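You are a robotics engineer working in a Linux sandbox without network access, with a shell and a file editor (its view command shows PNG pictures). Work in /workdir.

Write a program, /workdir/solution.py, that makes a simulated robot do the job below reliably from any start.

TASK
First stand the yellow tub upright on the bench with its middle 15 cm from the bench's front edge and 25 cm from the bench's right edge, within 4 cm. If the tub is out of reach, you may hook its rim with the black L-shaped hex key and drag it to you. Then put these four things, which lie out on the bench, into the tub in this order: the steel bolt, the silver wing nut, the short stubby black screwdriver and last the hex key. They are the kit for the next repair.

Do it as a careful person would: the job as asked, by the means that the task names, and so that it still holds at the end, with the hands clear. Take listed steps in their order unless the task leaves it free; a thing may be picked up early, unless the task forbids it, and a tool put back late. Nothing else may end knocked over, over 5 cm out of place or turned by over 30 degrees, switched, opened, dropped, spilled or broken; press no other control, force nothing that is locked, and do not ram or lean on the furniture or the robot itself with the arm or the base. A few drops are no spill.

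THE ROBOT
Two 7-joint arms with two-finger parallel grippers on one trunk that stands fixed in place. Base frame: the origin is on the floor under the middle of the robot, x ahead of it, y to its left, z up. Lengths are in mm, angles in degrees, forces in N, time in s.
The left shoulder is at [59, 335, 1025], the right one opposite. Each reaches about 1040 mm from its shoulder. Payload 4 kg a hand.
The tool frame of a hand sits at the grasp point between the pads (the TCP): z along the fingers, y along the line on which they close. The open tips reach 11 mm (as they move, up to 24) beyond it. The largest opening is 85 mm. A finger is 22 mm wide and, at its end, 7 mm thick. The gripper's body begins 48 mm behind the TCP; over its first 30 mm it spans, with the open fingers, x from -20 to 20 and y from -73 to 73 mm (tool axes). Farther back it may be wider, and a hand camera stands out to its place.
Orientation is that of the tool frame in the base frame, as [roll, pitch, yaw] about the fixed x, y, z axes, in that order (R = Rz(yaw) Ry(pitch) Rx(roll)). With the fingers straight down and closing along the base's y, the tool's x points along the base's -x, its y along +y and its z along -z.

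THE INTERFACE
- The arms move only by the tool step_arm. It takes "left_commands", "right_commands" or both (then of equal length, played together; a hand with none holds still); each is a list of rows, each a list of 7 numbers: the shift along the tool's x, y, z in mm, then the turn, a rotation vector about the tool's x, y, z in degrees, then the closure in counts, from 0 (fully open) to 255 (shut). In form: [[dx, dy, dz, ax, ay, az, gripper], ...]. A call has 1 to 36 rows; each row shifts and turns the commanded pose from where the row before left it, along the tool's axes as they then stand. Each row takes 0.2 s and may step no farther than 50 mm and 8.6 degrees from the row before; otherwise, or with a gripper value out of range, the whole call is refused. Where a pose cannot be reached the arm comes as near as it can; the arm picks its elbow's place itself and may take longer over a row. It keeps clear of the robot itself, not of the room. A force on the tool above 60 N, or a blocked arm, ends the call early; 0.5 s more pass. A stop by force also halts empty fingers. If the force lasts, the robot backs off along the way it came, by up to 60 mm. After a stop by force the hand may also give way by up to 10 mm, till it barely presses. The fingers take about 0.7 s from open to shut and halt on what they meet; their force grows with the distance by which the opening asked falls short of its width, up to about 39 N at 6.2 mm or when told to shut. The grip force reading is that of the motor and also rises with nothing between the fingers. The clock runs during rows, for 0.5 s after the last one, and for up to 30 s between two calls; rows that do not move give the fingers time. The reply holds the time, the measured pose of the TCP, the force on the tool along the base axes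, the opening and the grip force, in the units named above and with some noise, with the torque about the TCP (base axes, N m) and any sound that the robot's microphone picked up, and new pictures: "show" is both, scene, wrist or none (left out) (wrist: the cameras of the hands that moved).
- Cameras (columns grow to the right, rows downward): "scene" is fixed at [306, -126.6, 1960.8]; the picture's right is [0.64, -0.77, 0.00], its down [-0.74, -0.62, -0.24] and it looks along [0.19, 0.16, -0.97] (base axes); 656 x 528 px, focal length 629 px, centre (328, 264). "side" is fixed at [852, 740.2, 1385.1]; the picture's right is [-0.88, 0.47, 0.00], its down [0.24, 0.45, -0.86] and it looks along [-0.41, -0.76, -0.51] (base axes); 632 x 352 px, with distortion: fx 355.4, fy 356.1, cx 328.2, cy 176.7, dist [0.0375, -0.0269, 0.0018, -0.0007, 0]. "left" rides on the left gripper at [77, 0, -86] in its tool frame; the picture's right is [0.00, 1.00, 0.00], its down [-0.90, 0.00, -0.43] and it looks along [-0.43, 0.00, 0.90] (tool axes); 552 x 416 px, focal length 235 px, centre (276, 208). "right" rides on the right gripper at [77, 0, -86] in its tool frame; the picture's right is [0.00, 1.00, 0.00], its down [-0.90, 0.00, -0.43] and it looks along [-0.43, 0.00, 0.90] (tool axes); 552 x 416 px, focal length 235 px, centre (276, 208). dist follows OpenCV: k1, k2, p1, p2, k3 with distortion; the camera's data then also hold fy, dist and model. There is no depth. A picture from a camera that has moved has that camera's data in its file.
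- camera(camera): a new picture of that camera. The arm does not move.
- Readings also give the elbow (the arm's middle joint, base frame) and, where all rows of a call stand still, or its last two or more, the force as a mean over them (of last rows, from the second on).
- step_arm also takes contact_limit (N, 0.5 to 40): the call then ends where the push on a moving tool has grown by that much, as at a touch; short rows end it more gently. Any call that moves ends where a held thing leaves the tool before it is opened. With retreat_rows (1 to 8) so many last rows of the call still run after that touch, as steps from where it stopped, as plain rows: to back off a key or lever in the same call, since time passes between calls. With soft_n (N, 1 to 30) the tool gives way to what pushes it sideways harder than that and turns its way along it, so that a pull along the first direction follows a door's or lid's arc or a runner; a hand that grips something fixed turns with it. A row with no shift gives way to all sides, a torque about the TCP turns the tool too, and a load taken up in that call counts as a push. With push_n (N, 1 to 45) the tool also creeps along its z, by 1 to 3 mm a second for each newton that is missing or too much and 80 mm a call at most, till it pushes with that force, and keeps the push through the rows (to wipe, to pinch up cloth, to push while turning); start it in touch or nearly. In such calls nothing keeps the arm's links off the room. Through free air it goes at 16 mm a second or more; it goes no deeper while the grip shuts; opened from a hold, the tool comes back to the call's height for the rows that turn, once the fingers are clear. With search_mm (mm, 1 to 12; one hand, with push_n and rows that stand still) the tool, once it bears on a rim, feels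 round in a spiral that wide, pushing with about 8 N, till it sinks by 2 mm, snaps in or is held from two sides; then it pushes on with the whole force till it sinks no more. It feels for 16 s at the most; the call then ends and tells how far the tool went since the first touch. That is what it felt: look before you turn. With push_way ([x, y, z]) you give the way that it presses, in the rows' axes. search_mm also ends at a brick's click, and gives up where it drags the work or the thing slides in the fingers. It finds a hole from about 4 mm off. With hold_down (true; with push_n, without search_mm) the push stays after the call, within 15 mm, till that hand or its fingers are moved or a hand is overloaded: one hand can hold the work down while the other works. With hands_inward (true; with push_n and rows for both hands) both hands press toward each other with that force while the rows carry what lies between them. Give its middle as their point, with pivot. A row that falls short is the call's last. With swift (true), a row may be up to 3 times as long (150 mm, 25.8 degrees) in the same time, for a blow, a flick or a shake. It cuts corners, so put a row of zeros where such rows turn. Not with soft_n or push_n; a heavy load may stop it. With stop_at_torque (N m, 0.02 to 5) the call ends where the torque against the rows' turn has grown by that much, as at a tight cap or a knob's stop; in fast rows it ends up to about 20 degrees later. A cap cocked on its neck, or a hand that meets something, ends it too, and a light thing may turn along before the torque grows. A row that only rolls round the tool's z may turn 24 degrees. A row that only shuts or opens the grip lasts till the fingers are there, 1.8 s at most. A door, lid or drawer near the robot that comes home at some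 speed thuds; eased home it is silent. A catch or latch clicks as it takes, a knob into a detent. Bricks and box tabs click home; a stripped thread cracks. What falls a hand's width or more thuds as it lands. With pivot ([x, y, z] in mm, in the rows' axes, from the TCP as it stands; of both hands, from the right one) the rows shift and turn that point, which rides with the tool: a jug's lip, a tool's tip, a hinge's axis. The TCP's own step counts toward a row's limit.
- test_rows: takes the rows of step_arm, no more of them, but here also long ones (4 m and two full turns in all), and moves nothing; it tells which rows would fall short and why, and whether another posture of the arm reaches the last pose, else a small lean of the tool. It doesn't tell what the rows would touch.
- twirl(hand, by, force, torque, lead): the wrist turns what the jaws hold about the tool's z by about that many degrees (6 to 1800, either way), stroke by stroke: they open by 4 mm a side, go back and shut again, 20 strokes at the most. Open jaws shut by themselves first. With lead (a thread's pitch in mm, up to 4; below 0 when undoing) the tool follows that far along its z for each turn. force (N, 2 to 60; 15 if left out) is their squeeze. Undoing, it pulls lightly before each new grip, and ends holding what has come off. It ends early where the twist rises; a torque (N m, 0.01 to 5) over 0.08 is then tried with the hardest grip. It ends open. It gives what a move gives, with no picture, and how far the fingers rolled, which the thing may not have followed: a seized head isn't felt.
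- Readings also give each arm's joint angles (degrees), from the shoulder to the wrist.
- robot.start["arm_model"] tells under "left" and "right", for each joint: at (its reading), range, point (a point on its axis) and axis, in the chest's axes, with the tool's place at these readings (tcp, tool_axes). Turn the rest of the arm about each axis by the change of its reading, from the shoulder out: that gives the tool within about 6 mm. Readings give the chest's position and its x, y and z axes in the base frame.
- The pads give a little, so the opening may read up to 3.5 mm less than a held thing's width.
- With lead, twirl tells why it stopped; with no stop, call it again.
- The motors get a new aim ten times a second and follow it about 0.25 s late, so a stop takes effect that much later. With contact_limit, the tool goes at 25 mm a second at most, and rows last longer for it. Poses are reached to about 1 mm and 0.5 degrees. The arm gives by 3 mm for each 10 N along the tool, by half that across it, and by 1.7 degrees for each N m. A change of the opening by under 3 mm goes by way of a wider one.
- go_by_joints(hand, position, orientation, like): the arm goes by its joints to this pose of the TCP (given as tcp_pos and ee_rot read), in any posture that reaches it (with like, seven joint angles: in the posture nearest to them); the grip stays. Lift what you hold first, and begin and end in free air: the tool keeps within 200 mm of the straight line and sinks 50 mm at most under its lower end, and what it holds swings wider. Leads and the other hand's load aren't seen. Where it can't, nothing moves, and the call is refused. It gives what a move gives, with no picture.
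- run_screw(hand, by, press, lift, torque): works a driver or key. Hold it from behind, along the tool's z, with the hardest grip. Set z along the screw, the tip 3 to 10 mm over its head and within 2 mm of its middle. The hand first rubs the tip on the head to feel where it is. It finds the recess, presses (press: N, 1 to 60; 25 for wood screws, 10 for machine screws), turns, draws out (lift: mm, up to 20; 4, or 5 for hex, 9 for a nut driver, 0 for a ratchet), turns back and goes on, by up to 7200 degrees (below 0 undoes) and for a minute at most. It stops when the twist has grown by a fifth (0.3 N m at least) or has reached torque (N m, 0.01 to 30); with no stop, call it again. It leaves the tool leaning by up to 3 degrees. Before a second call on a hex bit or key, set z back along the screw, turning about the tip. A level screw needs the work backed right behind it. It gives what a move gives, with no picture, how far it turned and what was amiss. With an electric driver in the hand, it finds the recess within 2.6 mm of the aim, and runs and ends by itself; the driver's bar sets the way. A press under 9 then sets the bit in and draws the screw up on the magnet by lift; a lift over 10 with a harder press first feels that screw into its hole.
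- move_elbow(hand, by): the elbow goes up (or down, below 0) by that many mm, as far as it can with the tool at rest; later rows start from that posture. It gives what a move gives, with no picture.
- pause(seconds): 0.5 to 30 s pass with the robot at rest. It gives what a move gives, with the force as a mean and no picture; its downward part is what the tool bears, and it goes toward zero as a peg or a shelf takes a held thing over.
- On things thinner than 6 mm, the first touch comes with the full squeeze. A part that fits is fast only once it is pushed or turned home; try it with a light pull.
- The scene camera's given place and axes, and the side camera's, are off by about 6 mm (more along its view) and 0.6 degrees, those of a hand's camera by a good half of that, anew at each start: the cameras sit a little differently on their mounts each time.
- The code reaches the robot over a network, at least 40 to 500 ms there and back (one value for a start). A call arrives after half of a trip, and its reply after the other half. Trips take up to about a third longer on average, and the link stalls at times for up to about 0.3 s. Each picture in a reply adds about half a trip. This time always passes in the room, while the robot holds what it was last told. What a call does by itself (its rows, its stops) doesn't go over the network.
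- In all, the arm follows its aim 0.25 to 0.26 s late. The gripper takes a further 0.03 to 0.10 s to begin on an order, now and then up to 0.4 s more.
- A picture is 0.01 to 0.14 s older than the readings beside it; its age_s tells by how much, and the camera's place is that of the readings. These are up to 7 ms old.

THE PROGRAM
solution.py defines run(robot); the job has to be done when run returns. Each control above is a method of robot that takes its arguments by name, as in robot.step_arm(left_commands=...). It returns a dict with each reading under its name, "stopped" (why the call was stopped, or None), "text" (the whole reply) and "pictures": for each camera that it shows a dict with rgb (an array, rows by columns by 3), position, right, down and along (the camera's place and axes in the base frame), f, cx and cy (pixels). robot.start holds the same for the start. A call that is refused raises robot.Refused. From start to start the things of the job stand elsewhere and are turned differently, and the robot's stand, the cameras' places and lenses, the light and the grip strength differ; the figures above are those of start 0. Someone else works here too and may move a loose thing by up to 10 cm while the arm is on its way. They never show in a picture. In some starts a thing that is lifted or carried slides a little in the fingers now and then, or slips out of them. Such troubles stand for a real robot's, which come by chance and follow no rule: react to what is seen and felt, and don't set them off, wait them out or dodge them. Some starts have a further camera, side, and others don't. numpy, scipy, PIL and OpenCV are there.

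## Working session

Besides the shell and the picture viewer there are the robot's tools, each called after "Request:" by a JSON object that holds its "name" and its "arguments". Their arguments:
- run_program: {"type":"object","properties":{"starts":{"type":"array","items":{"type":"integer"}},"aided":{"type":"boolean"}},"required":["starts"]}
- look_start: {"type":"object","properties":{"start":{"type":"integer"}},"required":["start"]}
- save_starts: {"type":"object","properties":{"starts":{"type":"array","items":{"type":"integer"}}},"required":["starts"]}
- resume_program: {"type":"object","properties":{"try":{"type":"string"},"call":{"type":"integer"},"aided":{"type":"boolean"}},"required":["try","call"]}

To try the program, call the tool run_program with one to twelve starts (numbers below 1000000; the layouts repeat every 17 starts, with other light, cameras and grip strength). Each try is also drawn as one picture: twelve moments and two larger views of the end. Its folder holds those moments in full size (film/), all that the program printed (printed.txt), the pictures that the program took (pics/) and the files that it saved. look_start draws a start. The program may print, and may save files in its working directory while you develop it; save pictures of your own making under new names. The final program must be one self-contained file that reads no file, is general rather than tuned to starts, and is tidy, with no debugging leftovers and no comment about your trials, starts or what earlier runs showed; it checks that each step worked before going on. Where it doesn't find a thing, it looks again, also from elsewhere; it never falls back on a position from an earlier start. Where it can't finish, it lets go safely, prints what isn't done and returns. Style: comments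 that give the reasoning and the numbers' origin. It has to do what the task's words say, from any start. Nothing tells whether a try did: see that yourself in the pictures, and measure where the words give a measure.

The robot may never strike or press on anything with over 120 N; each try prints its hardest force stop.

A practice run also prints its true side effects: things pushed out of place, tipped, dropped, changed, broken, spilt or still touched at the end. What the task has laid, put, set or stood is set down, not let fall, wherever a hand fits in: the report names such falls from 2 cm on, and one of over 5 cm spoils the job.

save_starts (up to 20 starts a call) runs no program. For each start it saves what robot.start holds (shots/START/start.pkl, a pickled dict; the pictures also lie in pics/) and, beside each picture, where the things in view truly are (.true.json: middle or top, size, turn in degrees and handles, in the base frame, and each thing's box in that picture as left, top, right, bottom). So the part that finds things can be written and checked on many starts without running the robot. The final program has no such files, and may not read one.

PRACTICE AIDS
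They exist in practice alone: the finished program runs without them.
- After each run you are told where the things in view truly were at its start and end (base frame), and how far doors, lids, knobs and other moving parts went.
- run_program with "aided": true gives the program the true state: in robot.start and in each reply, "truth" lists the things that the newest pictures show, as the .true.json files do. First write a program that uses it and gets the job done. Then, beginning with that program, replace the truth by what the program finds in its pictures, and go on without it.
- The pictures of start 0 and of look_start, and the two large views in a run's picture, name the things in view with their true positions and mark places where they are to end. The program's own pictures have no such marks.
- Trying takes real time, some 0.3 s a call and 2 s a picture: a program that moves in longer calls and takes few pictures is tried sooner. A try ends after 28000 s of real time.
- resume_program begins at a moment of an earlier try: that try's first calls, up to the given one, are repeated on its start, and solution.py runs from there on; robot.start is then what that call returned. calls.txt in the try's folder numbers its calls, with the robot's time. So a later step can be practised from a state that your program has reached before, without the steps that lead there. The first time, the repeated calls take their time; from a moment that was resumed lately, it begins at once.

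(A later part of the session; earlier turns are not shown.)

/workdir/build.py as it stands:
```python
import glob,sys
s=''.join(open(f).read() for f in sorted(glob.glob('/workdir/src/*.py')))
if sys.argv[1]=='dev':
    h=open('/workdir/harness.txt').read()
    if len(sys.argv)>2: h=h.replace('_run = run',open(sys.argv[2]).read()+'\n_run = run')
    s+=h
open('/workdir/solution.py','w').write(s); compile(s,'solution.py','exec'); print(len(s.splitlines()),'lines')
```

```bash
cd /workdir && python3 sum2.py runs/028_start82 runs/027_start84 runs/027_start71; grep -n "TRUTH\|plan_tub\|##" runs/028_start82/log.txt | cut -c1-170
```

```text
===== runs/028_start82 [' 820.7 real 1078.374188899994 cpu 207.832234509']
 corner [F(366,-251,0) 157]; corner [F(358,-251,0) 78]; bolt 0.48/0.39; wing 0.83/0.54t; scre 0.64/0.53; hex 0.82/0.57; tub(mis 3.0 A0 ERR 4.0 -1 at [152 246]);
221.6 MOVE_TUB: ex 0.80  ERR screwdriver [1.51 -1.56] -2; plan 3.9 r lean 0,0 w3/36 dz 0; seen 1.44/2.4/10.0; grip 2.8; way 0 12x3; low@29.8; low@29.9; tub(mis 2.3 A0 ERR 5.0 -0 at [157 253]);
263.6 FETCH BOLT: ex 0.37  ERR bolt [55 299] -68; ex 0.14  ERR bolt [47 -210] -77; bolt 0.72/0.40; ex 0.52  ERR bolt [-42 539] -68; ex 0.34  ERR bolt [54 298] -60; ex 0.49  ERR bolt [-44 540] -70;
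391.8 MOVE_TUB 180: ex 0.79  ERR screwdriver [2.1 -0.78] -2; plan 31.9 r lean 0,0 w3/36 dz 0; seen 0.90/3.4/6.5; grip 2.8; way 0 56x9; low@24.0; low@24.3; bolt 0.76; tub(mis 1.11 A0 ERR 1.9 0 at [285 249]);
444.8 MOVE_TUB: ex 0.73  ERR bolt [4.1 0.00] 2; ex 0.77  ERR screwdriver [2.1 -0.78] -2; plan 32.4 r lean 0,0 w3/36 dz 0; seen -0.35/2.6/5.0; grip 3.1; way 0 12x12; low@31; low@30.0; tub(mis 0.94 A0 ERR 0.9 -0 at [152 230]);
482.1 FETCH BOLT: ex 0.75  ERR bolt [5.0 0.38] 2; plan 23.6 r lean 0,0 w57/77 dz 4; low 0.73/0.73; LEFT; ##  the tub is no longer where it was.; tub(mis 1.20 A0 ERR 0.6 -0 at [81 212]);
507.9 MOVE_TUB: ex 0.72  ERR bolt [3.0 0.09] 2; ex 0.76  ERR screwdriver [2.1 -0.78] -2; plan 29.5 r lean 0,0 w3/36 dz 0; seen -0.05/0.28/1.11; grip 3.4; way 0 12x6; low@32; low@32; tub(mis 0.97 A0 ERR 1.3 -0 at [153 229]);
545.1 FETCH BOLT: ex 0.75  ERR bolt [3.9 0.47] 1; plan 24.5 l lean 0,0 w57/77 dz 4; low 0.00/0.10; grip 57.6; way 0 82x7; seen -6.5/-1.64/0.12; low@3.5; tub(mis 0.89 A528 ERR 1.3 -0 at [155 229]); IN;
592.7 FETCH WING NUT: ex 0.83  ERR wing nut [-0.63 -0.31] 0; plan 19.5 l lean 0,0 w12.5/32.5 dz 5; low 0.70/0.70; grip 12.4; way 6 22x9/37x1/41x1/81x2/82x7; !!stopped in row 9 (left hand): the held thing left the tool; the commanded pose is now the measured one']; ##  the load slipped out of the fingers.; tub(mis 1.00 A534 ERR 1.7 -0 at [155 228]);
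629.1 FETCH WING NUT: ex 0.88  ERR wing nut [-1.28 -0.42] 0; plan 19.4 l lean 0,0 w12.5/32.5 dz 5; low 0.75/0.75; grip 12.3; way 0 22x10/32x1/39x1/80x1/82x6; seen -1.78/-0.60/1.12; tub(mis 0.93 A874 ERR 2.0 -0 at [155 228]); IN;
680.1 FETCH SCREWDRIVER: ex 0.79  ERR screwdriver [0.73 -0.93] -2; plan 24.4 r lean 0,0 w6/26 dz 18; low 0.60/0.59; grip 5.7; way 1 22x7/34x1/41x1/82x6; seen -0.29/1.41/2.5; low@2.3; tub(mis 0.92 A2411 ERR 1.1 0 at [157 228]); IN;
727.9 FETCH HEX KEY: ex 0.95  ERR hex key [1.21 1.01] -0; plan 22.3 l lean -12,0 w8.5/28.5 dz 22; low 0.87/0.87; grip 8.8; way 0 22x15/27x1/42x1/82x6; ##  the load slipped out of the fingers.; tub(mis 0.96 A2466 ERR 1.7 -0 at [156 228]);
765.7 FETCH HEX KEY: ex 0.94  ERR hex key [0.13 0.72] -0; plan 22.1 l lean 0,0 w8.5/28.5 dz 22; low 0.94/0.94; grip 8.7; way 17 22x20/33x1/44x1/82x6; seen -0.90/0.70/3.7; low@9.0; tub(mis 0.98 A2873 ERR 1.7 -0 at [156 228]); IN; UNWIND; ## All steps are done and the tub stands at its place.;
===== runs/027_start84 [' 312.1 real 625.3215429782867 cpu 139.241047769']
 corner [F(77,-501,-45) 158]; corner [F(76,-499,-45) 111]; bolt 0.81; wing 0.71/0.54t; scre 0.74/0.57; hex 0.83/0.51; tub(mis 1.66 A0 ERR 0.6 -0 at [498 122]);
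74.0 MOVE_TUB: ex 0.82  ERR bolt [5.8 -0.43] 1; ex 0.75  ERR wing nut [-0.02 0.77] 0; ex 0.78  ERR screwdriver [0.62 -0.93] -1; plan 5.2 r lean 0,0 w3/36 dz 0; seen 0.57/1.56/2.2; grip 3.2; way 0 12x23; low@32; low@31; tub(mis 1.56 A0 ERR 0.9 -1 at [152 243]);
130.0 FETCH BOLT: ex 0.81  ERR bolt [5.8 -0.43] 1; plan 8.6 r lean 0,0 w10/30 dz 4; low 0.50/0.50; grip 9.5; way 0 22x2/35x1/82x7; seen -0.87/0.45/1.66; low@2.5; tub(mis 1.53 A541 ERR 1.0 -0 at [150 244]); IN;
170.8 FETCH WING NUT: ex 0.76  ERR wing nut [-0.02 0.77] 0; plan 13.7 r lean 0,0 w12.5/32.5 dz 4; low 0.64/0.65; grip 12.4; way 13 22x8/41x1/82x6; seen -1.16/0.37/1.30; low@2.4; tub(mis 1.67 A764 ERR 1.3 -0 at [150 244]); IN;
214.9 FETCH SCREWDRIVER: ex 0.78  ERR screwdriver [0.62 -0.93] -1; plan 23.3 r lean 0,0 w6/26 dz 18; low 0.50/0.50; grip 6.0; way 4 22x12/28x1/37x1/79x1/82x8; seen -0.24/2.7/3.2; tub(mis 1.49 A2234 ERR 1.2 -0 at [150 244]); IN;
262.7 FETCH HEX KEY: ex 0.92  ERR hex key [0.38 0.75] -1; plan 19.1 r lean 0,0 w8.5/28.5 dz 22; low 0.85/0.85; grip 8.5; way 13 22x13/35x1/42x1/82x7; seen -0.66/0.14/2.2; tub(mis 1.56 A2920 ERR 1.6 0 at [149 243]); IN; ## All steps are done and the tub stands at its place.;
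===== runs/027_start71 [' 378.8 real 705.1688992977142 cpu 141.105444773']
 corner [F(362,-296,0) 130]; corner [F(362,-296,0) 98]; bolt 0.87/0.42; wing 0.76/0.52t; scre 0.64/0.45; hex 0.83/0.59; tub(mis 1.67 A0 ERR 2.2 1 at [415 94]);
88.5 MOVE_TUB: ex 0.83  ERR bolt [4.3 0.81] 1; ex 0.72  ERR screwdriver [2.9 -0.29] -2; plan 6.3 r lean 10,0 w3/36 dz 0; seen -1.17/-0.70/3.6; grip 3.2; way 85 12x22; low@33; low@33; tub(mis 1.56 A0 ERR 1.0 0 at [150 251]);
136.0 FETCH BOLT: ex 0.82  ERR bolt [4.3 0.81] 1; plan 10.8 l lean 0,0 w10/30 dz 4; low 0.64/0.64; grip 9.7; way 26 22x5/82x8; seen -1.74/-0.24/1.94; low@3.0; tub(mis 1.39 A600 ERR 1.6 0 at [149 250]); IN;
184.1 FETCH WING NUT: ex 0.88  ERR wing nut [-0.49 -0.67] -1; plan 15.1 l lean 0,0 w12.5/32.5 dz 4; low 0.70/0.70; grip 12.1; way 34 22x13/23x1/38x1/44x1/82x6; seen -1.45/-0.81/1.64; low@2.4; tub(mis 1.32 A923 ERR 1.6 0 at [149 249]); IN;
230.3 FETCH SCREWDRIVER: ex 0.72  ERR screwdriver [2.4 -0.82] -2; plan 25.0 r lean 0,0 w6/26 dz 18; low 0.66/0.66; grip 6.1; way 37 22x6/32x1/38x1/79x2/82x8; !!stopped in row 12 (right hand): the held thing left the tool; the commanded pose is now the measured one']; ##  the load slipped out of the fingers.; tub(mis 1.54 A856 ERR 1.2 0 at [149 251]);
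272.6 FETCH SCREWDRIVER: ex 0.78  ERR screwdriver [2.3 -0.11] -1; plan 25.8 l lean -12,0 w6/26 dz 14; low 0.72/0.72; grip 5.8; way 0 79x3/82x5; seen -1.15/0.56/2.8; tub(mis 1.33 A2510 ERR 1.6 0 at [150 250]); IN;
328.0 FETCH HEX KEY: ex 0.96  ERR hex key [-1.04 -0.06] 0; plan 21.2 l lean 0,0 w8.5/28.5 dz 23; low 0.89/0.89; grip 9.2; way 19 22x11/82x7; seen -1.61/-0.02/1.11; tub(mis 1.39 A2908 ERR 2.1 -0 at [150 250]); IN; ## All steps are done and the tub stands at its place.;
1: 148.0       TRUTH parts tub [510, -1, 842] 160.0 tilt 5 [799.0, 884.0]
2: 148.0       TRUTH bolt [501, 66, 809] -22.0 tilt 0 [800.0, 817.0]
3: 148.0       TRUTH wing nut [569, 250, 810] 42.0 tilt 0 [800.0, 819.0]
4: 148.0       TRUTH stubby screwdriver [504, -194, 816] -51.0 tilt 0 [800.0, 833.0]
5: 148.0       TRUTH large hex key [501, 363, 804] -124.0 tilt 0 [800.0, 807.0]
6: 148.0       TRUTH pencil [792, -12, 804] -4.0 tilt 0 [800.0, 808.0]
7: 148.0       TRUTH fan plug [666, 314, 807] 11.0 tilt 95 [796.0, 818.0]
44: 225.3   plan_tub [376] F(510,-5,69) [36] => Plan(3.9 right P(466,12,864.0|69,0,0) open 36 w 3 -> P(463,16,864.0|70,0,0)) 
50: 252.6       TRUTH parts tub [511, -1, 853] 159.0 tilt 4 [812.0, 895.0]
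51: 253.9       TRUTH parts tub [509, 3, 853] 160.0 tilt 4 [813.0, 894.0]
54: 255.3       TRUTH parts tub [510, 5, 843] 160.0 tilt 4 [802.0, 884.0]
123: 399.1   plan_tub [372] F(514,2,70) [36] => Plan(31.9 right P(470,19,864.0|70,0,0) open 36 w 3 -> P(598,16,864.0|70,0,0)) 
127: 422.4       TRUTH parts tub [513, 4, 843] 160.0 tilt 4 [802.0, 884.0]
130: 424.6       TRUTH parts tub [513, 3, 900] 160.0 tilt 4 [859.0, 942.0]
131: 427.2       TRUTH parts tub [641, -1, 899] 160.0 tilt 4 [858.0, 940.0]
134: 430.6       TRUTH parts tub [643, -2, 840] 160.0 tilt 3 [799.0, 880.0]
139: 433.1       TRUTH parts tub [643, 0, 835] 160.0 tilt 0 [800.0, 870.0]
164: 452.0   plan_tub [233] F(643,-2,70) [12] => Plan(32.4 right P(598,14,864.0|70,0,0) open 36 w 3 -> P(516,26,864.0|-10,0,0)) 
170: 467.7       TRUTH parts tub [643, 0, 844] 161.0 tilt 3 [807.0, 882.0]
171: 470.8       TRUTH parts tub [510, -20, 846] 80.0 tilt 3 [808.0, 884.0]
174: 472.2       TRUTH parts tub [509, -20, 837] 80.0 tilt 2 [800.0, 875.0]
193: 489.4       TRUTH parts tub [438, -38, 835] 80.0 tilt 0 [800.0, 870.0]
201: 498.6 ## Looking again, because the tub is no longer where it was.
221: 516.6   plan_tub [391] F(438,-39,-10) [12] => Plan(29.5 right P(430,-85,864.0|-10,0,0) open 36 w 3 -> P(499,-67,864.0|-10,0,0)) 
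227: 532.1       TRUTH parts tub [439, -40, 843] 80.0 tilt 3 [806.0, 880.0]
228: 534.1       TRUTH parts tub [510, -22, 844] 80.0 tilt 2 [806.0, 881.0]
231: 535.3       TRUTH parts tub [510, -21, 837] 80.0 tilt 2 [800.0, 874.0]
257: 572.9       TRUTH bolt [505, 64, 809] -22.0 tilt 0 [800.0, 817.0]
260: 575.8       TRUTH bolt [506, 62, 891] -22.0 tilt 0 [882.0, 899.0]
261: 578.0       TRUTH bolt [538, -29, 891] -1.0 tilt 1 [882.0, 900.0]
266: 583.4       TRUTH bolt [541, -30, 813] -1.0 tilt 1 [804.0, 822.0]
269: 584.8       TRUTH parts tub [514, -21, 835] 80.0 tilt 0 [800.0, 870.0]
270: 584.8       TRUTH bolt [545, -31, 813] -1.0 tilt 0 [804.0, 821.0]
277: 592.7 ## The bolt is in the tub.
296: 618.4       TRUTH wing nut [569, 250, 832] 42.0 tilt 0 [822.0, 841.0]
297: 620.7       TRUTH wing nut [566, 202, 810] 30.0 tilt 0 [800.0, 819.0]
299: 620.7 ## Looking again, because the load slipped out of the fingers.
325: 659.8       TRUTH wing nut [565, 201, 834] 30.0 tilt 0 [824.0, 843.0]
326: 664.6       TRUTH wing nut [537, -5, 894] -100.0 tilt 0 [884.0, 903.0]
331: 670.0       TRUTH wing nut [536, -4, 814] -100.0 tilt 0 [804.0, 823.0]
340: 680.1 ## The wing nut is in the tub.
358: 710.8       TRUTH stubby screwdriver [503, -195, 839] -52.0 tilt 1 [822.0, 856.0]
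359: 714.8       TRUTH stubby screwdriver [494, -26, 899] 20.0 tilt 1 [882.0, 916.0]
364: 719.7       TRUTH stubby screwdriver [492, -25, 834] 21.0 tilt 2 [817.0, 852.0]
367: 721.0       TRUTH stubby screwdriver [494, -23, 822] 22.0 tilt 3 [802.0, 841.0]
374: 727.9 ## The screwdriver is in the tub.
393: 756.7       TRUTH large hex key [505, 361, 804] -124.0 tilt 0 [800.0, 807.0]
394: 756.7 ## Looking again, because the load slipped out of the fingers.
416: 789.8       TRUTH large hex key [505, 361, 824] -125.0 tilt 0 [820.0, 828.0]
417: 796.4       TRUTH large hex key [515, 0, 885] -31.0 tilt 0 [881.0, 888.0]
418: 797.6       TRUTH large hex key [518, -3, 885] -31.0 tilt 0 [881.0, 888.0]
423: 800.9       TRUTH large hex key [518, -4, 831] -30.0 tilt 0 [827.0, 835.0]
426: 802.2       TRUTH large hex key [519, -1, 813] -33.0 tilt 39 [789.0, 837.0]
433: 809.0 ## The hex key is in the tub.
439: 820.7 ## All steps are done and the tub stands at its place.
```

View /workdir/runs/028_start82/film.png

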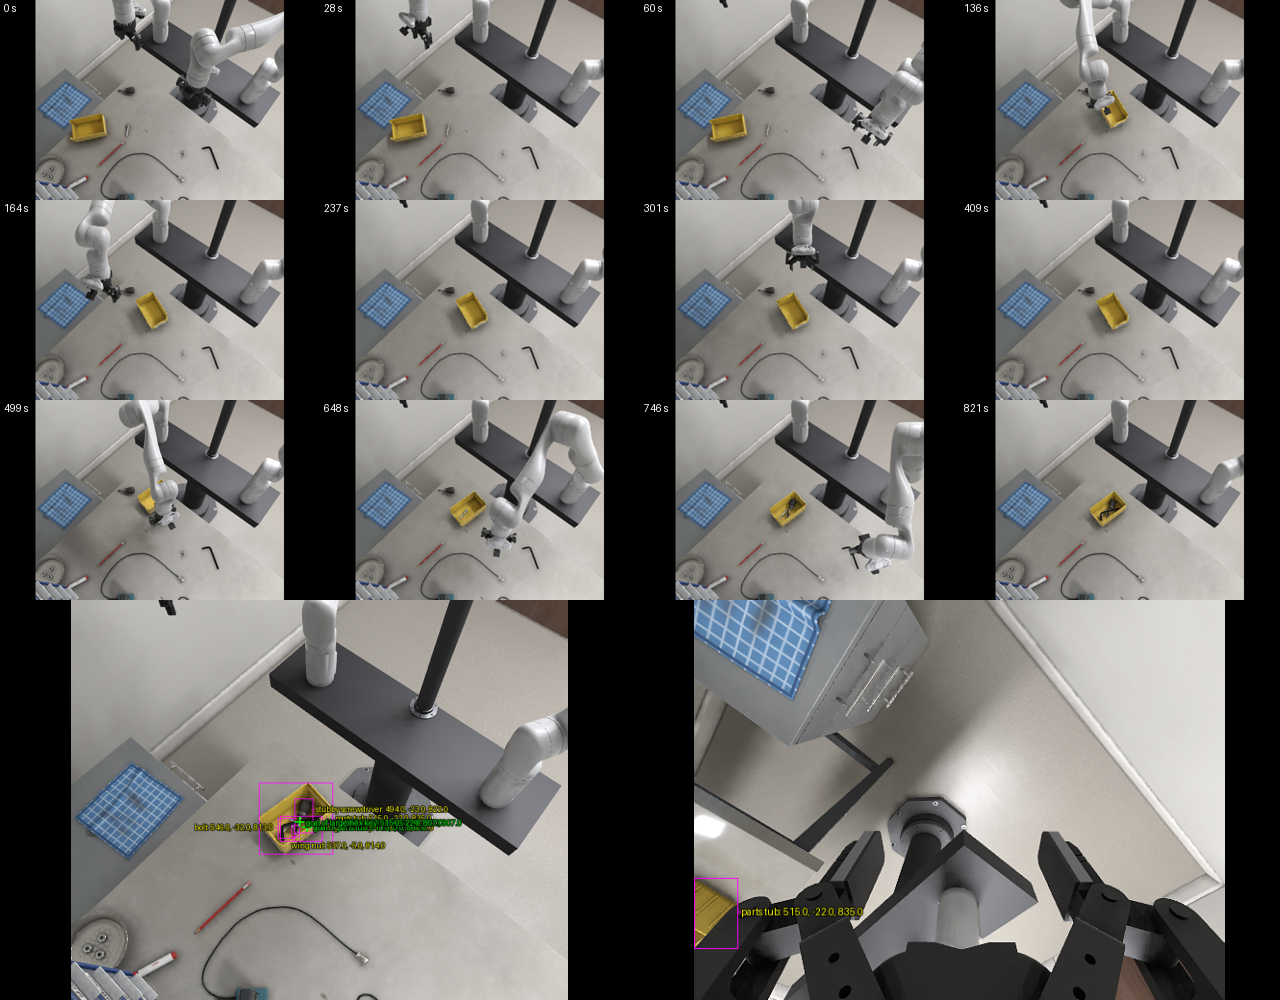

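```bash
cd /workdir && python3 build.py dev
```

```text
1592 lines
```

Request:
{"name": "run_program", "arguments": {"starts": [88,89,90,91,92,93,94,95,96,97,98,99], "aided": true}}

```text
start 88: the program ran to its end; ended at 370 s after 136 calls; force stops 0; side effects: none; picture: runs/029_start88/film.png
truly, at the start (base frame, mm): parts tub middle [775.0, -203.0, 835.0], turned -90.0 degrees; bolt middle [564.0, 97.0, 809.0], turned 107.0 degrees; wing nut middle [408.0, 294.0, 810.0], turned -143.0 degrees; stubby screwdriver middle [396.0, -235.0, 816.0], turned 86.0 degrees; large hex key middle [586.0, 232.0, 804.0], turned -134.0 degrees; fan plug middle [666.0, 264.0, 807.0], turned 11.0 degrees; fan lock ring middle [665.0, 275.0, 808.0], turned to 360.0 degrees (shut 0.0, open 360.0)
truly, at the end (base frame, mm): parts tub middle [510.0, -47.0, 835.0], turned -89.0 degrees; bolt middle [458.0, -52.0, 813.0], turned 113.0 degrees; wing nut middle [482.0, -41.0, 814.0], turned 99.0 degrees; stubby screwdriver middle [528.0, -59.0, 822.0], turned 162.0 degrees; large hex key middle [520.0, -50.0, 817.0], turned -174.0 degrees; heater lead middle [695.0, 622.0, 805.0]
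truly, parts that move: fan lock ring turns from 0 (shut) to 360 (open) degrees: 360 at the start, 360 to 360 on the way, 360 at the end; fan rotor turns from 0 (shut) to 360 (open) degrees: -0 at the start, -0 to -0 on the way, -0 at the end; heater lock ring turns from 0 (shut) to 360 (open) degrees: 0 at the start, 0 to 0 on the way, 0 at the end; sensor housing slides from 0 (shut) to 0 (open) mm: 0 at the start, 0 to 0 on the way, 0 at the end; power button slides from 0 (shut) to 1 (open) mm: -0 at the start, -0 to -0 on the way, -0 at the end; settings button slides from 0 (shut) to 1 (open) mm: -0 at the start, -0 to -0 on the way, -0 at the end; down arrow button slides from 0 (shut) to 1 (open) mm: -0 at the start, -0 to -0 on the way, -0 at the end; up arrow button slides from 0 (shut) to 1 (open) mm: -0 at the start, -0 to -0 on the way, -0 at the end
The bolt is in the tub.
The wing nut is in the tub.
The screwdriver is in the tub.
The hex key is in the tub.
All steps are done and the tub stands at its place.

start 89: the program ran to its end; ended at 394 s after 142 calls; force stops 0; side effects: none; picture: runs/029_start89/film.png
truly, at the start (base frame, mm): parts tub middle [779.0, -201.0, 835.0], turned -61.0 degrees; bolt middle [421.0, 212.0, 809.0], turned -47.0 degrees; wing nut middle [554.0, 188.0, 810.0], turned -27.0 degrees; stubby screwdriver middle [519.0, -253.0, 816.0], turned 39.0 degrees; large hex key middle [578.0, 314.0, 804.0], turned -124.0 degrees
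truly, at the end (base frame, mm): parts tub middle [512.0, -49.0, 835.0], turned -61.0 degrees; bolt middle [460.0, -70.0, 813.0], turned -61.0 degrees; wing nut middle [484.0, -51.0, 814.0], turned -60.0 degrees; stubby screwdriver middle [536.0, -43.0, 820.0], turned 171.0 degrees; large hex key middle [514.0, -40.0, 809.0], turned -133.0 degrees; heater lead middle [695.0, 622.0, 805.0]
truly, parts that move: fan lock ring turns from 0 (shut) to 360 (open) degrees: 360 at the start, 360 to 360 on the way, 360 at the end; fan rotor turns from 0 (shut) to 360 (open) degrees: -0 at the start, -0 to -0 on the way, -0 at the end; heater lock ring turns from 0 (shut) to 360 (open) degrees: 0 at the start, 0 to 0 on the way, 0 at the end; power button slides from 0 (shut) to 1 (open) mm: -0 at the start, -0 to -0 on the way, -0 at the end; settings button slides from 0 (shut) to 1 (open) mm: -0 at the start, -0 to -0 on the way, -0 at the end; down arrow button slides from 0 (shut) to 1 (open) mm: -0 at the start, -0 to -0 on the way, -0 at the end; up arrow button slides from 0 (shut) to 1 (open) mm: -0 at the start, -0 to -0 on the way, -0 at the end; bottom right small parts cabinet drawer slides from 0 (shut) to 125 (open) mm: 0 at the start, 0 to 0 on the way, 0 at the end
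The bolt is in the tub.
The wing nut is in the tub.
The screwdriver is in the tub.
The hex key is in the tub.
All steps are done and the tub stands at its place.

start 90: the program ran to its end; ended at 376 s after 158 calls; force stops 0; side effects: none; picture: runs/029_start90/film.png
truly, at the start (base frame, mm): parts tub middle [686.0, -190.0, 835.0], turned -8.0 degrees; work bench top [800.0, 550.0, 800.0], turned -90.0 degrees; bolt middle [619.0, 224.0, 809.0], turned 21.0 degrees; wing nut middle [536.0, 418.0, 810.0], turned 32.0 degrees; stubby screwdriver middle [452.0, -216.0, 816.0], turned -117.0 degrees; large hex key middle [459.0, 183.0, 804.0], turned 177.0 degrees
truly, at the end (base frame, mm): parts tub middle [559.0, -53.0, 835.0], turned -20.0 degrees; work bench top [800.0, 550.0, 800.0], turned -90.0 degrees; bolt middle [542.0, -106.0, 813.0], turned -31.0 degrees; wing nut middle [546.0, -77.0, 814.0], turned -18.0 degrees; stubby screwdriver middle [572.0, -40.0, 820.0], turned -140.0 degrees; large hex key middle [561.0, -50.0, 809.0], turned -94.0 degrees
truly, parts that move: fan rotor turns from 0 (shut) to 360 (open) degrees: -0 at the start, -0 to -0 on the way, -0 at the end; fan lock ring turns from 0 (shut) to 360 (open) degrees: 360 at the start, 360 to 360 on the way, 360 at the end; bottom right small parts cabinet drawer slides from 0 (shut) to 125 (open) mm: 0 at the start, 0 to 0 on the way, 0 at the end; sensor housing slides from 0 (shut) to 0 (open) mm: 0 at the start, 0 to 0 on the way, 0 at the end; unit button slides from 0 (shut) to 2 (open) mm: -0 at the start, -0 to -0 on the way, -0 at the end; heater lock ring turns from 0 (shut) to 360 (open) degrees: 0 at the start, 0 to 0 on the way,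 0 at the end; power button slides from 0 (shut) to 1 (open) mm: -0 at the start, -0 to -0 on the way, -0 at the end; settings button slides from 0 (shut) to 1 (open) mm: -0 at the start, -0 to -0 on the way, -0 at the end
Looking again, because the tub is no longer where it was.
The bolt is in the tub.
The wing nut is in the tub.
The screwdriver is in the tub.
The hex key is in the tub.
All steps are done and the tub stands at its place.

start 91: the program ran to its end; ended at 663 s after 289 calls; force stops 0; side effects: none; picture: runs/029_start91/film.png
truly, at the start (base frame, mm): parts tub middle [848.0, -176.0, 835.0], turned 89.0 degrees; work bench top [800.0, 600.0, 800.0], turned -90.0 degrees; bolt middle [693.0, -77.0, 809.0], turned -58.0 degrees; wing nut middle [517.0, 276.0, 810.0], turned -108.0 degrees; stubby screwdriver middle [515.0, -149.0, 816.0], turned 80.0 degrees; large hex key middle [630.0, 249.0, 804.0], turned -164.0 degrees; fan plug middle [716.0, 314.0, 807.0], turned 11.0 degrees; fan lock ring middle [715.0, 325.0, 808.0], turned to 360.0 degrees (shut 0.0, open 360.0)
truly, at the end (base frame, mm): parts tub middle [563.0, -14.0, 839.0], turned 80.0 degrees; work bench top [800.0, 600.0, 800.0], turned -90.0 degrees; bolt middle [613.0, -27.0, 816.0], turned 68.0 degrees; wing nut middle [587.0, -18.0, 817.0], turned 98.0 degrees; stubby screwdriver middle [547.0, -27.0, 824.0], turned 5.0 degrees; large hex key middle [555.0, 38.0, 804.0], turned 145.0 degrees
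truly, parts that move: fan lock ring turns from 0 (shut) to 360 (open) degrees: 360 at the start, 360 to 360 on the way, 360 at the end; fan rotor turns from 0 (shut) to 360 (open) degrees: -0 at the start, -0 to -0 on the way, -0 at the end; sensor housing slides from 0 (shut) to 0 (open) mm: 0 at the start, 0 to 0 on the way, 0 at the end; heater lock ring turns from 0 (shut) to 360 (open) degrees: 0 at the start, 0 to 0 on the way, 0 at the end; power button slides from 0 (shut) to 1 (open) mm: -0 at the start, -0 to -0 on the way, -0 at the end; settings button slides from 0 (shut) to 1 (open) mm: -0 at the start, -0 to -0 on the way, -0 at the end; down arrow button slides from 0 (shut) to 1 (open) mm: -0 at the start, -0 to -0 on the way, -0 at the end; bottom right small parts cabinet drawer slides from 0 (shut) to 125 (open) mm: 0 at the start, 0 to 0 on the way, 0 at the end
Looking again, because the tub is no longer where it was.
The bolt is in the tub.
The wing nut is in the tub.
The screwdriver is in the tub.
Looking again, because the load slipped out of the fingers.
Looking again, because the hex key is no longer where it was.
Looking again, because the hex key is no longer where it was.
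Looking again, because the load slipped out of the fingers.
Not done, because there is no room for the fingers at the hex key: packing the hex key.

start 92: the program ran to its end; ended at 308 s after 140 calls; force stops 0; side effects: none; picture: runs/029_start92/film.png
truly, at the start (base frame, mm): parts tub middle [756.0, -230.0, 835.0], turned -90.0 degrees; bolt middle [520.0, 213.0, 809.0], turned -75.0 degrees; wing nut middle [386.0, 127.0, 810.0], turned -61.0 degrees; stubby screwdriver middle [399.0, -286.0, 816.0], turned 170.0 degrees; large hex key middle [599.0, 80.0, 804.0], turned -114.0 degrees; fan plug middle [666.0, 214.0, 807.0], turned 11.0 degrees; fan lock ring middle [665.0, 225.0, 808.0], turned to 360.0 degrees (shut 0.0, open 360.0)
truly, at the end (base frame, mm): parts tub middle [504.0, -97.0, 835.0], turned -91.0 degrees; bolt middle [452.0, -96.0, 813.0], turned -92.0 degrees; wing nut middle [482.0, -95.0, 814.0], turned -92.0 degrees; stubby screwdriver middle [526.0, -92.0, 820.0], turned -151.0 degrees; large hex key middle [503.0, -122.0, 813.0], turned 156.0 degrees; heater lead middle [695.0, 572.0, 805.0]
truly, parts that move: fan lock ring turns from 0 (shut) to 360 (open) degrees: 360 at the start, 360 to 360 on the way, 360 at the end; fan rotor turns from 0 (shut) to 360 (open) degrees: -0 at the start, -0 to -0 on the way, -0 at the end; bottom right small parts cabinet drawer slides from 0 (shut) to 125 (open) mm: 0 at the start, 0 to 0 on the way, 0 at the end; heater lock ring turns from 0 (shut) to 360 (open) degrees: 0 at the start, 0 to 0 on the way, 0 at the end; unit button slides from 0 (shut) to 2 (open) mm: -0 at the start, -0 to -0 on the way, -0 at the end; sensor housing slides from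 0 (shut) to 0 (open) mm: 0 at the start, 0 to 0 on the way, 0 at the end; power button slides from 0 (shut) to 1 (open) mm: -0 at the start, -0 to -0 on the way, -0 at the end; settings button slides from 0 (shut) to 1 (open) mm: -0 at the start, -0 to -0 on the way, -0 at the end
The bolt is in the tub.
The wing nut is in the tub.
The screwdriver is in the tub.
The hex key is in the tub.
All steps are done and the tub stands at its place.

start 93: the program ran to its end; ended at 585 s after 241 calls; force stops 0; side effects: stray wing nut was dropped, not set down; wing nut was let fall 6 cm into its place; picture: runs/029_start93/film.png
truly, at the start (base frame, mm): parts tub middle [758.0, -230.0, 835.0], turned -90.0 degrees; bolt middle [646.0, -45.0, 809.0], turned 104.0 degrees; wing nut middle [551.0, 277.0, 810.0], turned 92.0 degrees; stubby screwdriver middle [415.0, -264.0, 816.0], turned 33.0 degrees; large hex key middle [529.0, 158.0, 804.0], turned -89.0 degrees
truly, at the end (base frame, mm): parts tub middle [514.0, -97.0, 835.0], turned -139.0 degrees; bolt middle [478.0, -60.0, 813.0], turned 39.0 degrees; wing nut middle [498.0, -79.0, 814.0], turned -158.0 degrees; stubby screwdriver middle [518.0, -115.0, 822.0], turned 116.0 degrees; large hex key middle [519.0, -108.0, 809.0], turned 141.0 degrees
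truly, parts that move: fan rotor turns from 0 (shut) to 360 (open) degrees: -0 at the start, -0 to -0 on the way, -0 at the end; fan lock ring turns from 0 (shut) to 360 (open) degrees: 360 at the start, 360 to 360 on the way, 360 at the end; bottom right small parts cabinet drawer slides from 0 (shut) to 125 (open) mm: 0 at the start, 0 to 0 on the way, 0 at the end; bottom third small parts cabinet drawer slides from 0 (shut) to 125 (open) mm: 0 at the start, 0 to 0 on the way, 0 at the end; third right small parts cabinet drawer slides from 0 (shut) to 125 (open) mm: 0 at the start, 0 to 0 on the way, 0 at the end; third third small parts cabinet drawer slides from 0 (shut) to 125 (open) mm: 0 at the start, 0 to 0 on the way, 0 at the end; heater lock ring turns from 0 (shut) to 360 (open) degrees: 0 at the start, 0 to 0 on the way, 0 at the end; unit button slides from 0 (shut) to 2 (open) mm: -0 at the start, -0 to -0 on the way, -0 at the end
Looking again, because the tub is no longer where it was.
Looking again, because the load slipped out of the fingers.
The bolt is in the tub.
Looking again, because the load slipped out of the fingers.
The wing nut is in the tub.
Looking again, because the load slipped out of the fingers.
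The screwdriver is in the tub.
The hex key is in the tub.
All steps are done and the tub stands at its place.

start 94: the program ran to its end; ended at 335 s after 146 calls; force stops 0; side effects: none; picture: runs/029_start94/film.png
truly, at the start (base frame, mm): parts tub middle [762.0, -212.0, 835.0], turned 104.0 degrees; bolt middle [459.0, 64.0, 809.0], turned -2.0 degrees; wing nut middle [397.0, 300.0, 810.0], turned -122.0 degrees; stubby screwdriver middle [445.0, -254.0, 816.0], turned 25.0 degrees; large hex key middle [446.0, 190.0, 804.0], turned 175.0 degrees; fan plug middle [666.0, 264.0, 807.0], turned 11.0 degrees; fan lock ring middle [665.0, 275.0, 808.0], turned to 360.0 degrees (shut 0.0, open 360.0)
truly, at the end (base frame, mm): parts tub middle [511.0, -59.0, 835.0], turned 100.0 degrees; bolt middle [562.0, -42.0, 813.0], turned -81.0 degrees; wing nut middle [535.0, -53.0, 814.0], turned 106.0 degrees; stubby screwdriver middle [496.0, -70.0, 822.0], turned 27.0 degrees; large hex key middle [517.0, -62.0, 820.0], turned 157.0 degrees; heater lead middle [695.0, 622.0, 805.0]
truly, parts that move: fan lock ring turns from 0 (shut) to 360 (open) degrees: 360 at the start, 360 to 360 on the way, 360 at the end; fan rotor turns from 0 (shut) to 360 (open) degrees: -0 at the start, -0 to -0 on the way, -0 at the end; bottom third small parts cabinet drawer slides from 0 (shut) to 125 (open) mm: 0 at the start, 0 to 0 on the way, 0 at the end; bottom right small parts cabinet drawer slides from 0 (shut) to 125 (open) mm: 0 at the start, 0 to 0 on the way, 0 at the end; third third small parts cabinet drawer slides from 0 (shut) to 125 (open) mm: 0 at the start, 0 to 0 on the way, 0 at the end; third right small parts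 cabinet drawer slides from 0 (shut) to 125 (open) mm: 0 at the start, 0 to 0 on the way, 0 at the end; sensor housing slides from 0 (shut) to 0 (open) mm: 0 at the start, 0 to 0 on the way, 0 at the end; unit button slides from 0 (shut) to 2 (open) mm: -0 at the start, -0 to -0 on the way, -0 at the end
The bolt is in the tub.
The wing nut is in the tub.
The screwdriver is in the tub.
The hex key is in the tub.
All steps are done and the tub stands at its place.

start 95: the program ran to its end; ended at 337 s after 143 calls; force stops 0; side effects: none; picture: runs/029_start95/film.png
truly, at the start (base frame, mm): parts tub middle [784.0, -215.0, 835.0], turned 176.0 degrees; bolt middle [776.0, 287.0, 809.0], turned -173.0 degrees; wing nut middle [521.0, 271.0, 810.0], turned 137.0 degrees; stubby screwdriver middle [454.0, -240.0, 816.0], turned -103.0 degrees; large hex key middle [640.0, 135.0, 804.0], turned -138.0 degrees; fan plug middle [716.0, 264.0, 807.0], turned 11.0 degrees; fan lock ring middle [715.0, 275.0, 808.0], turned to 360.0 degrees (shut 0.0, open 360.0)
truly, at the end (base frame, mm): parts tub middle [561.0, -50.0, 835.0], turned 100.0 degrees; bolt middle [614.0, -52.0, 813.0], turned 97.0 degrees; wing nut middle [584.0, -44.0, 814.0], turned 109.0 degrees; stubby screwdriver middle [546.0, -63.0, 822.0], turned 30.0 degrees; large hex key middle [555.0, -22.0, 809.0], turned -1.0 degrees
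truly, parts that move: fan lock ring turns from 0 (shut) to 360 (open) degrees: 360 at the start, 360 to 360 on the way, 360 at the end; bottom right small parts cabinet drawer slides from 0 (shut) to 125 (open) mm: 0 at the start, 0 to 0 on the way, 0 at the end; fan rotor turns from 0 (shut) to 360 (open) degrees: -0 at the start, -0 to -0 on the way, -0 at the end; heater lock ring turns from 0 (shut) to 360 (open) degrees: 0 at the start, 0 to 0 on the way, 0 at the end; unit button slides from 0 (shut) to 2 (open) mm: -0 at the start, -0 to -0 on the way, -0 at the end; power button slides from 0 (shut) to 1 (open) mm: -0 at the start, -0 to -0 on the way, -0 at the end; settings button slides from 0 (shut) to 1 (open) mm: -0 at the start, -0 to -0 on the way, -0 at the end; down arrow button slides from 0 (shut) to 1 (open) mm: -0 at the start, -0 to -0 on the way, -0 at the end
The bolt is in the tub.
The wing nut is in the tub.
The screwdriver is in the tub.
The hex key is in the tub.
All steps are done and the tub stands at its place.

start 96: the program ran to its end; ended at 378 s after 162 calls; force stops 0; side effects: none; picture: runs/029_start96/film.png
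truly, at the start (base frame, mm): parts tub middle [710.0, -194.0, 835.0], turned -16.0 degrees; bolt middle [461.0, 193.0, 809.0], turned 166.0 degrees; wing nut middle [437.0, 249.0, 810.0], turned -93.0 degrees; stubby screwdriver middle [550.0, -204.0, 816.0], turned 25.0 degrees; large hex key middle [374.0, 163.0, 804.0], turned 109.0 degrees; fan plug middle [616.0, 264.0, 807.0], turned 11.0 degrees; fan lock ring middle [615.0, 275.0, 808.0], turned to 360.0 degrees (shut 0.0, open 360.0); pencil middle [654.0, -62.0, 804.0], turned -4.0 degrees
truly, at the end (base frame, mm): parts tub middle [460.0, -50.0, 835.0], turned -19.0 degrees; bolt middle [448.0, -101.0, 813.0], turned 150.0 degrees; wing nut middle [455.0, -72.0, 814.0], turned -29.0 degrees; stubby screwdriver middle [464.0, -27.0, 820.0], turned -68.0 degrees; large hex key middle [480.0, -59.0, 822.0], turned -129.0 degrees; heater lead middle [645.0, 622.0, 805.0]; thermostat middle [670.0, 550.0, 828.0], turned -90.0 degrees; heater lock ring middle [664.0, 498.0, 832.0], turned to 0.0 degrees (shut 0.0, open 360.0); heater plug middle [664.0, 487.0, 832.0], turned 104.0 degrees
truly, parts that move: fan lock ring turns from 0 (shut) to 360 (open) degrees: 360 at the start, 360 to 360 on the way, 360 at the end; heater lock ring turns from 0 (shut) to 360 (open) degrees: 0 at the start, 0 to 0 on the way, 0 at the end; fan rotor turns from 0 (shut) to 360 (open) degrees: -0 at the start, -0 to -0 on the way, -0 at the end; bottom third small parts cabinet drawer slides from 0 (shut) to 125 (open) mm: 0 at the start, 0 to 0 on the way, 0 at the end; third third small parts cabinet drawer slides from 0 (shut) to 125 (open) mm: 0 at the start, 0 to 0 on the way, 0 at the end; sensor housing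 slides from 0 (shut) to 0 (open) mm: 0 at the start, 0 to 0 on the way, 0 at the end; power button slides from 0 (shut) to 1 (open) mm: -0 at the start, -0 to -0 on the way, -0 at the end; settings button slides from 0 (shut) to 1 (open) mm: -0 at the start, -0 to -0 on the way, -0 at the end
Looking again, because the bolt is no longer where it was.
The bolt is in the tub.
The wing nut is in the tub.
The screwdriver is in the tub.
The hex key is in the tub.
All steps are done and the tub stands at its place.

start 97: the program ran to its end; ended at 369 s after 146 calls; force stops 0; side effects: none; picture: runs/029_start97/film.png
truly, at the start (base frame, mm): parts tub middle [731.0, -211.0, 835.0], turned 89.0 degrees; work bench top [750.0, 500.0, 800.0], turned -90.0 degrees; bolt middle [621.0, 83.0, 809.0], turned -100.0 degrees; wing nut middle [467.0, 203.0, 810.0], turned -70.0 degrees; stubby screwdriver middle [452.0, -296.0, 816.0], turned 20.0 degrees; large hex key middle [384.0, 32.0, 804.0], turned -104.0 degrees
truly, at the end (base frame, mm): parts tub middle [511.0, -100.0, 835.0], turned 130.0 degrees; work bench top [750.0, 500.0, 800.0], turned -90.0 degrees; bolt middle [549.0, -63.0, 813.0], turned -51.0 degrees; wing nut middle [528.0, -84.0, 814.0], turned -61.0 degrees; stubby screwdriver middle [500.0, -116.0, 820.0], turned 70.0 degrees; large hex key middle [495.0, -77.0, 814.0], turned 13.0 degrees; notebook middle [510.0, 900.0, 806.0], turned 0.0 degrees
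truly, parts that move: fan rotor turns from 0 (shut) to 360 (open) degrees: -0 at the start, -0 to -0 on the way, -0 at the end; fan lock ring turns from 0 (shut) to 360 (open) degrees: 360 at the start, 360 to 360 on the way, 360 at the end; bottom right small parts cabinet drawer slides from 0 (shut) to 125 (open) mm: 0 at the start, 0 to 0 on the way, 0 at the end; third right small parts cabinet drawer slides from 0 (shut) to 125 (open) mm: 0 at the start, 0 to 0 on the way, 0 at the end; bottom third small parts cabinet drawer slides from 0 (shut) to 125 (open) mm: 0 at the start, 0 to 0 on the way, 0 at the end; heater lock ring turns from 0 (shut) to 360 (open) degrees: 0 at the start, 0 to 0 on the way, 0 at the end; unit button slides from 0 (shut) to 2 (open) mm: -0 at the start, -0 to -0 on the way, -0 at the end; sensor housing slides from 0 (shut) to 0 (open) mm: 0 at the start, 0 to 0 on the way, 0 at the end
The bolt is in the tub.
The wing nut is in the tub.
The screwdriver is in the tub.
The hex key is in the tub.
All steps are done and the tub stands at its place.

start 98: the program ran to its end; ended at 438 s after 160 calls; force stops 0; side effects: none; picture: runs/029_start98/film.png
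truly, at the start (base frame, mm): parts tub middle [864.0, -243.0, 835.0], turned 66.0 degrees; bolt middle [616.0, 259.0, 809.0], turned -77.0 degrees; wing nut middle [695.0, 168.0, 810.0], turned 101.0 degrees; stubby screwdriver middle [461.0, -234.0, 816.0], turned -139.0 degrees; large hex key middle [519.0, 312.0, 804.0], turned 164.0 degrees
truly, at the end (base frame, mm): parts tub middle [559.0, -52.0, 835.0], turned 80.0 degrees; bolt middle [607.0, -60.0, 813.0], turned -81.0 degrees; wing nut middle [567.0, -69.0, 814.0], turned 17.0 degrees; stubby screwdriver middle [542.0, -47.0, 822.0], turned -39.0 degrees; large hex key middle [541.0, -54.0, 812.0], turned 12.0 degrees
truly, parts that move: fan rotor turns from 0 (shut) to 360 (open) degrees: -0 at the start, -0 to -0 on the way, -0 at the end; fan lock ring turns from 0 (shut) to 360 (open) degrees: 360 at the start, 360 to 360 on the way, 360 at the end; unit button slides from 0 (shut) to 2 (open) mm: -0 at the start, -0 to -0 on the way, -0 at the end; heater lock ring turns from 0 (shut) to 360 (open) degrees: 0 at the start, 0 to 0 on the way, 0 at the end; power button slides from 0 (shut) to 1 (open) mm: -0 at the start, -0 to -0 on the way, -0 at the end; settings button slides from 0 (shut) to 1 (open) mm: -0 at the start, -0 to -0 on the way, -0 at the end; bottom right small parts cabinet drawer slides from 0 (shut) to 125 (open) mm: 0 at the start, 0 to 0 on the way, 0 at the end; down arrow button slides from 0 (shut) to 1 (open) mm: -0 at the start, -0 to -0 on the way, -0 at the end
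The bolt is in the tub.
The wing nut is in the tub.
The screwdriver is in the tub.
Looking again, because the hex key is no longer where it was.
The hex key is in the tub.
All steps are done and the tub stands at its place.

start 99: the program ran to its end; ended at 431 s after 188 calls; force stops 0; side effects: none; picture: runs/029_start99/film.png
truly, at the start (base frame, mm): parts tub middle [780.0, -176.0, 835.0], turned 54.0 degrees; bolt middle [660.0, -34.0, 809.0], turned 33.0 degrees; wing nut middle [569.0, 250.0, 810.0], turned 42.0 degrees; stubby screwdriver middle [504.0, -194.0, 816.0], turned -51.0 degrees; large hex key middle [501.0, 363.0, 804.0], turned -124.0 degrees; fan plug middle [666.0, 314.0, 807.0], turned 11.0 degrees; fan lock ring middle [665.0, 325.0, 808.0], turned to 360.0 degrees (shut 0.0, open 360.0)
truly, at the end (base frame, mm): parts tub middle [512.0, 2.0, 835.0], turned 140.0 degrees; bolt middle [545.0, 43.0, 813.0], turned -30.0 degrees; wing nut middle [537.0, 16.0, 814.0], turned -36.0 degrees; stubby screwdriver middle [505.0, -16.0, 820.0], turned 80.0 degrees; large hex key middle [525.0, -2.0, 812.0], turned -170.0 degrees
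truly, parts that move: fan lock ring turns from 0 (shut) to 360 (open) degrees: 360 at the start, 360 to 360 on the way, 360 at the end; fan rotor turns from 0 (shut) to 360 (open) degrees: -0 at the start, -0 to -0 on the way, -0 at the end; bottom third small parts cabinet drawer slides from 0 (shut) to 125 (open) mm: 0 at the start, 0 to 0 on the way, 0 at the end; bottom right small parts cabinet drawer slides from 0 (shut) to 125 (open) mm: 0 at the start, 0 to 0 on the way, 0 at the end; third third small parts cabinet drawer slides from 0 (shut) to 125 (open) mm: 0 at the start, 0 to 0 on the way, 0 at the end; third right small parts cabinet drawer slides from 0 (shut) to 125 (open) mm: 0 at the start, 0 to 0 on the way, 0 at the end; bottom second small parts cabinet drawer slides from 0 (shut) to 125 (open) mm: 0 at the start, 0 to 0 on the way, 0 at the end; heater lock ring turns from 0 (shut) to 360 (open) degrees: 0 at the start, 0 to 0 on the way, 0 at the end
Looking again, because the fingers halted at 0.1 mm instead of 10 mm.
The bolt is in the tub.
The wing nut is in the tub.
The screwdriver is in the tub.
Looking again, because the load slipped out of the fingers.
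Looking again, because the load slipped out of the fingers.
The hex key is in the tub.
All steps are done and the tub stands at its place.
```

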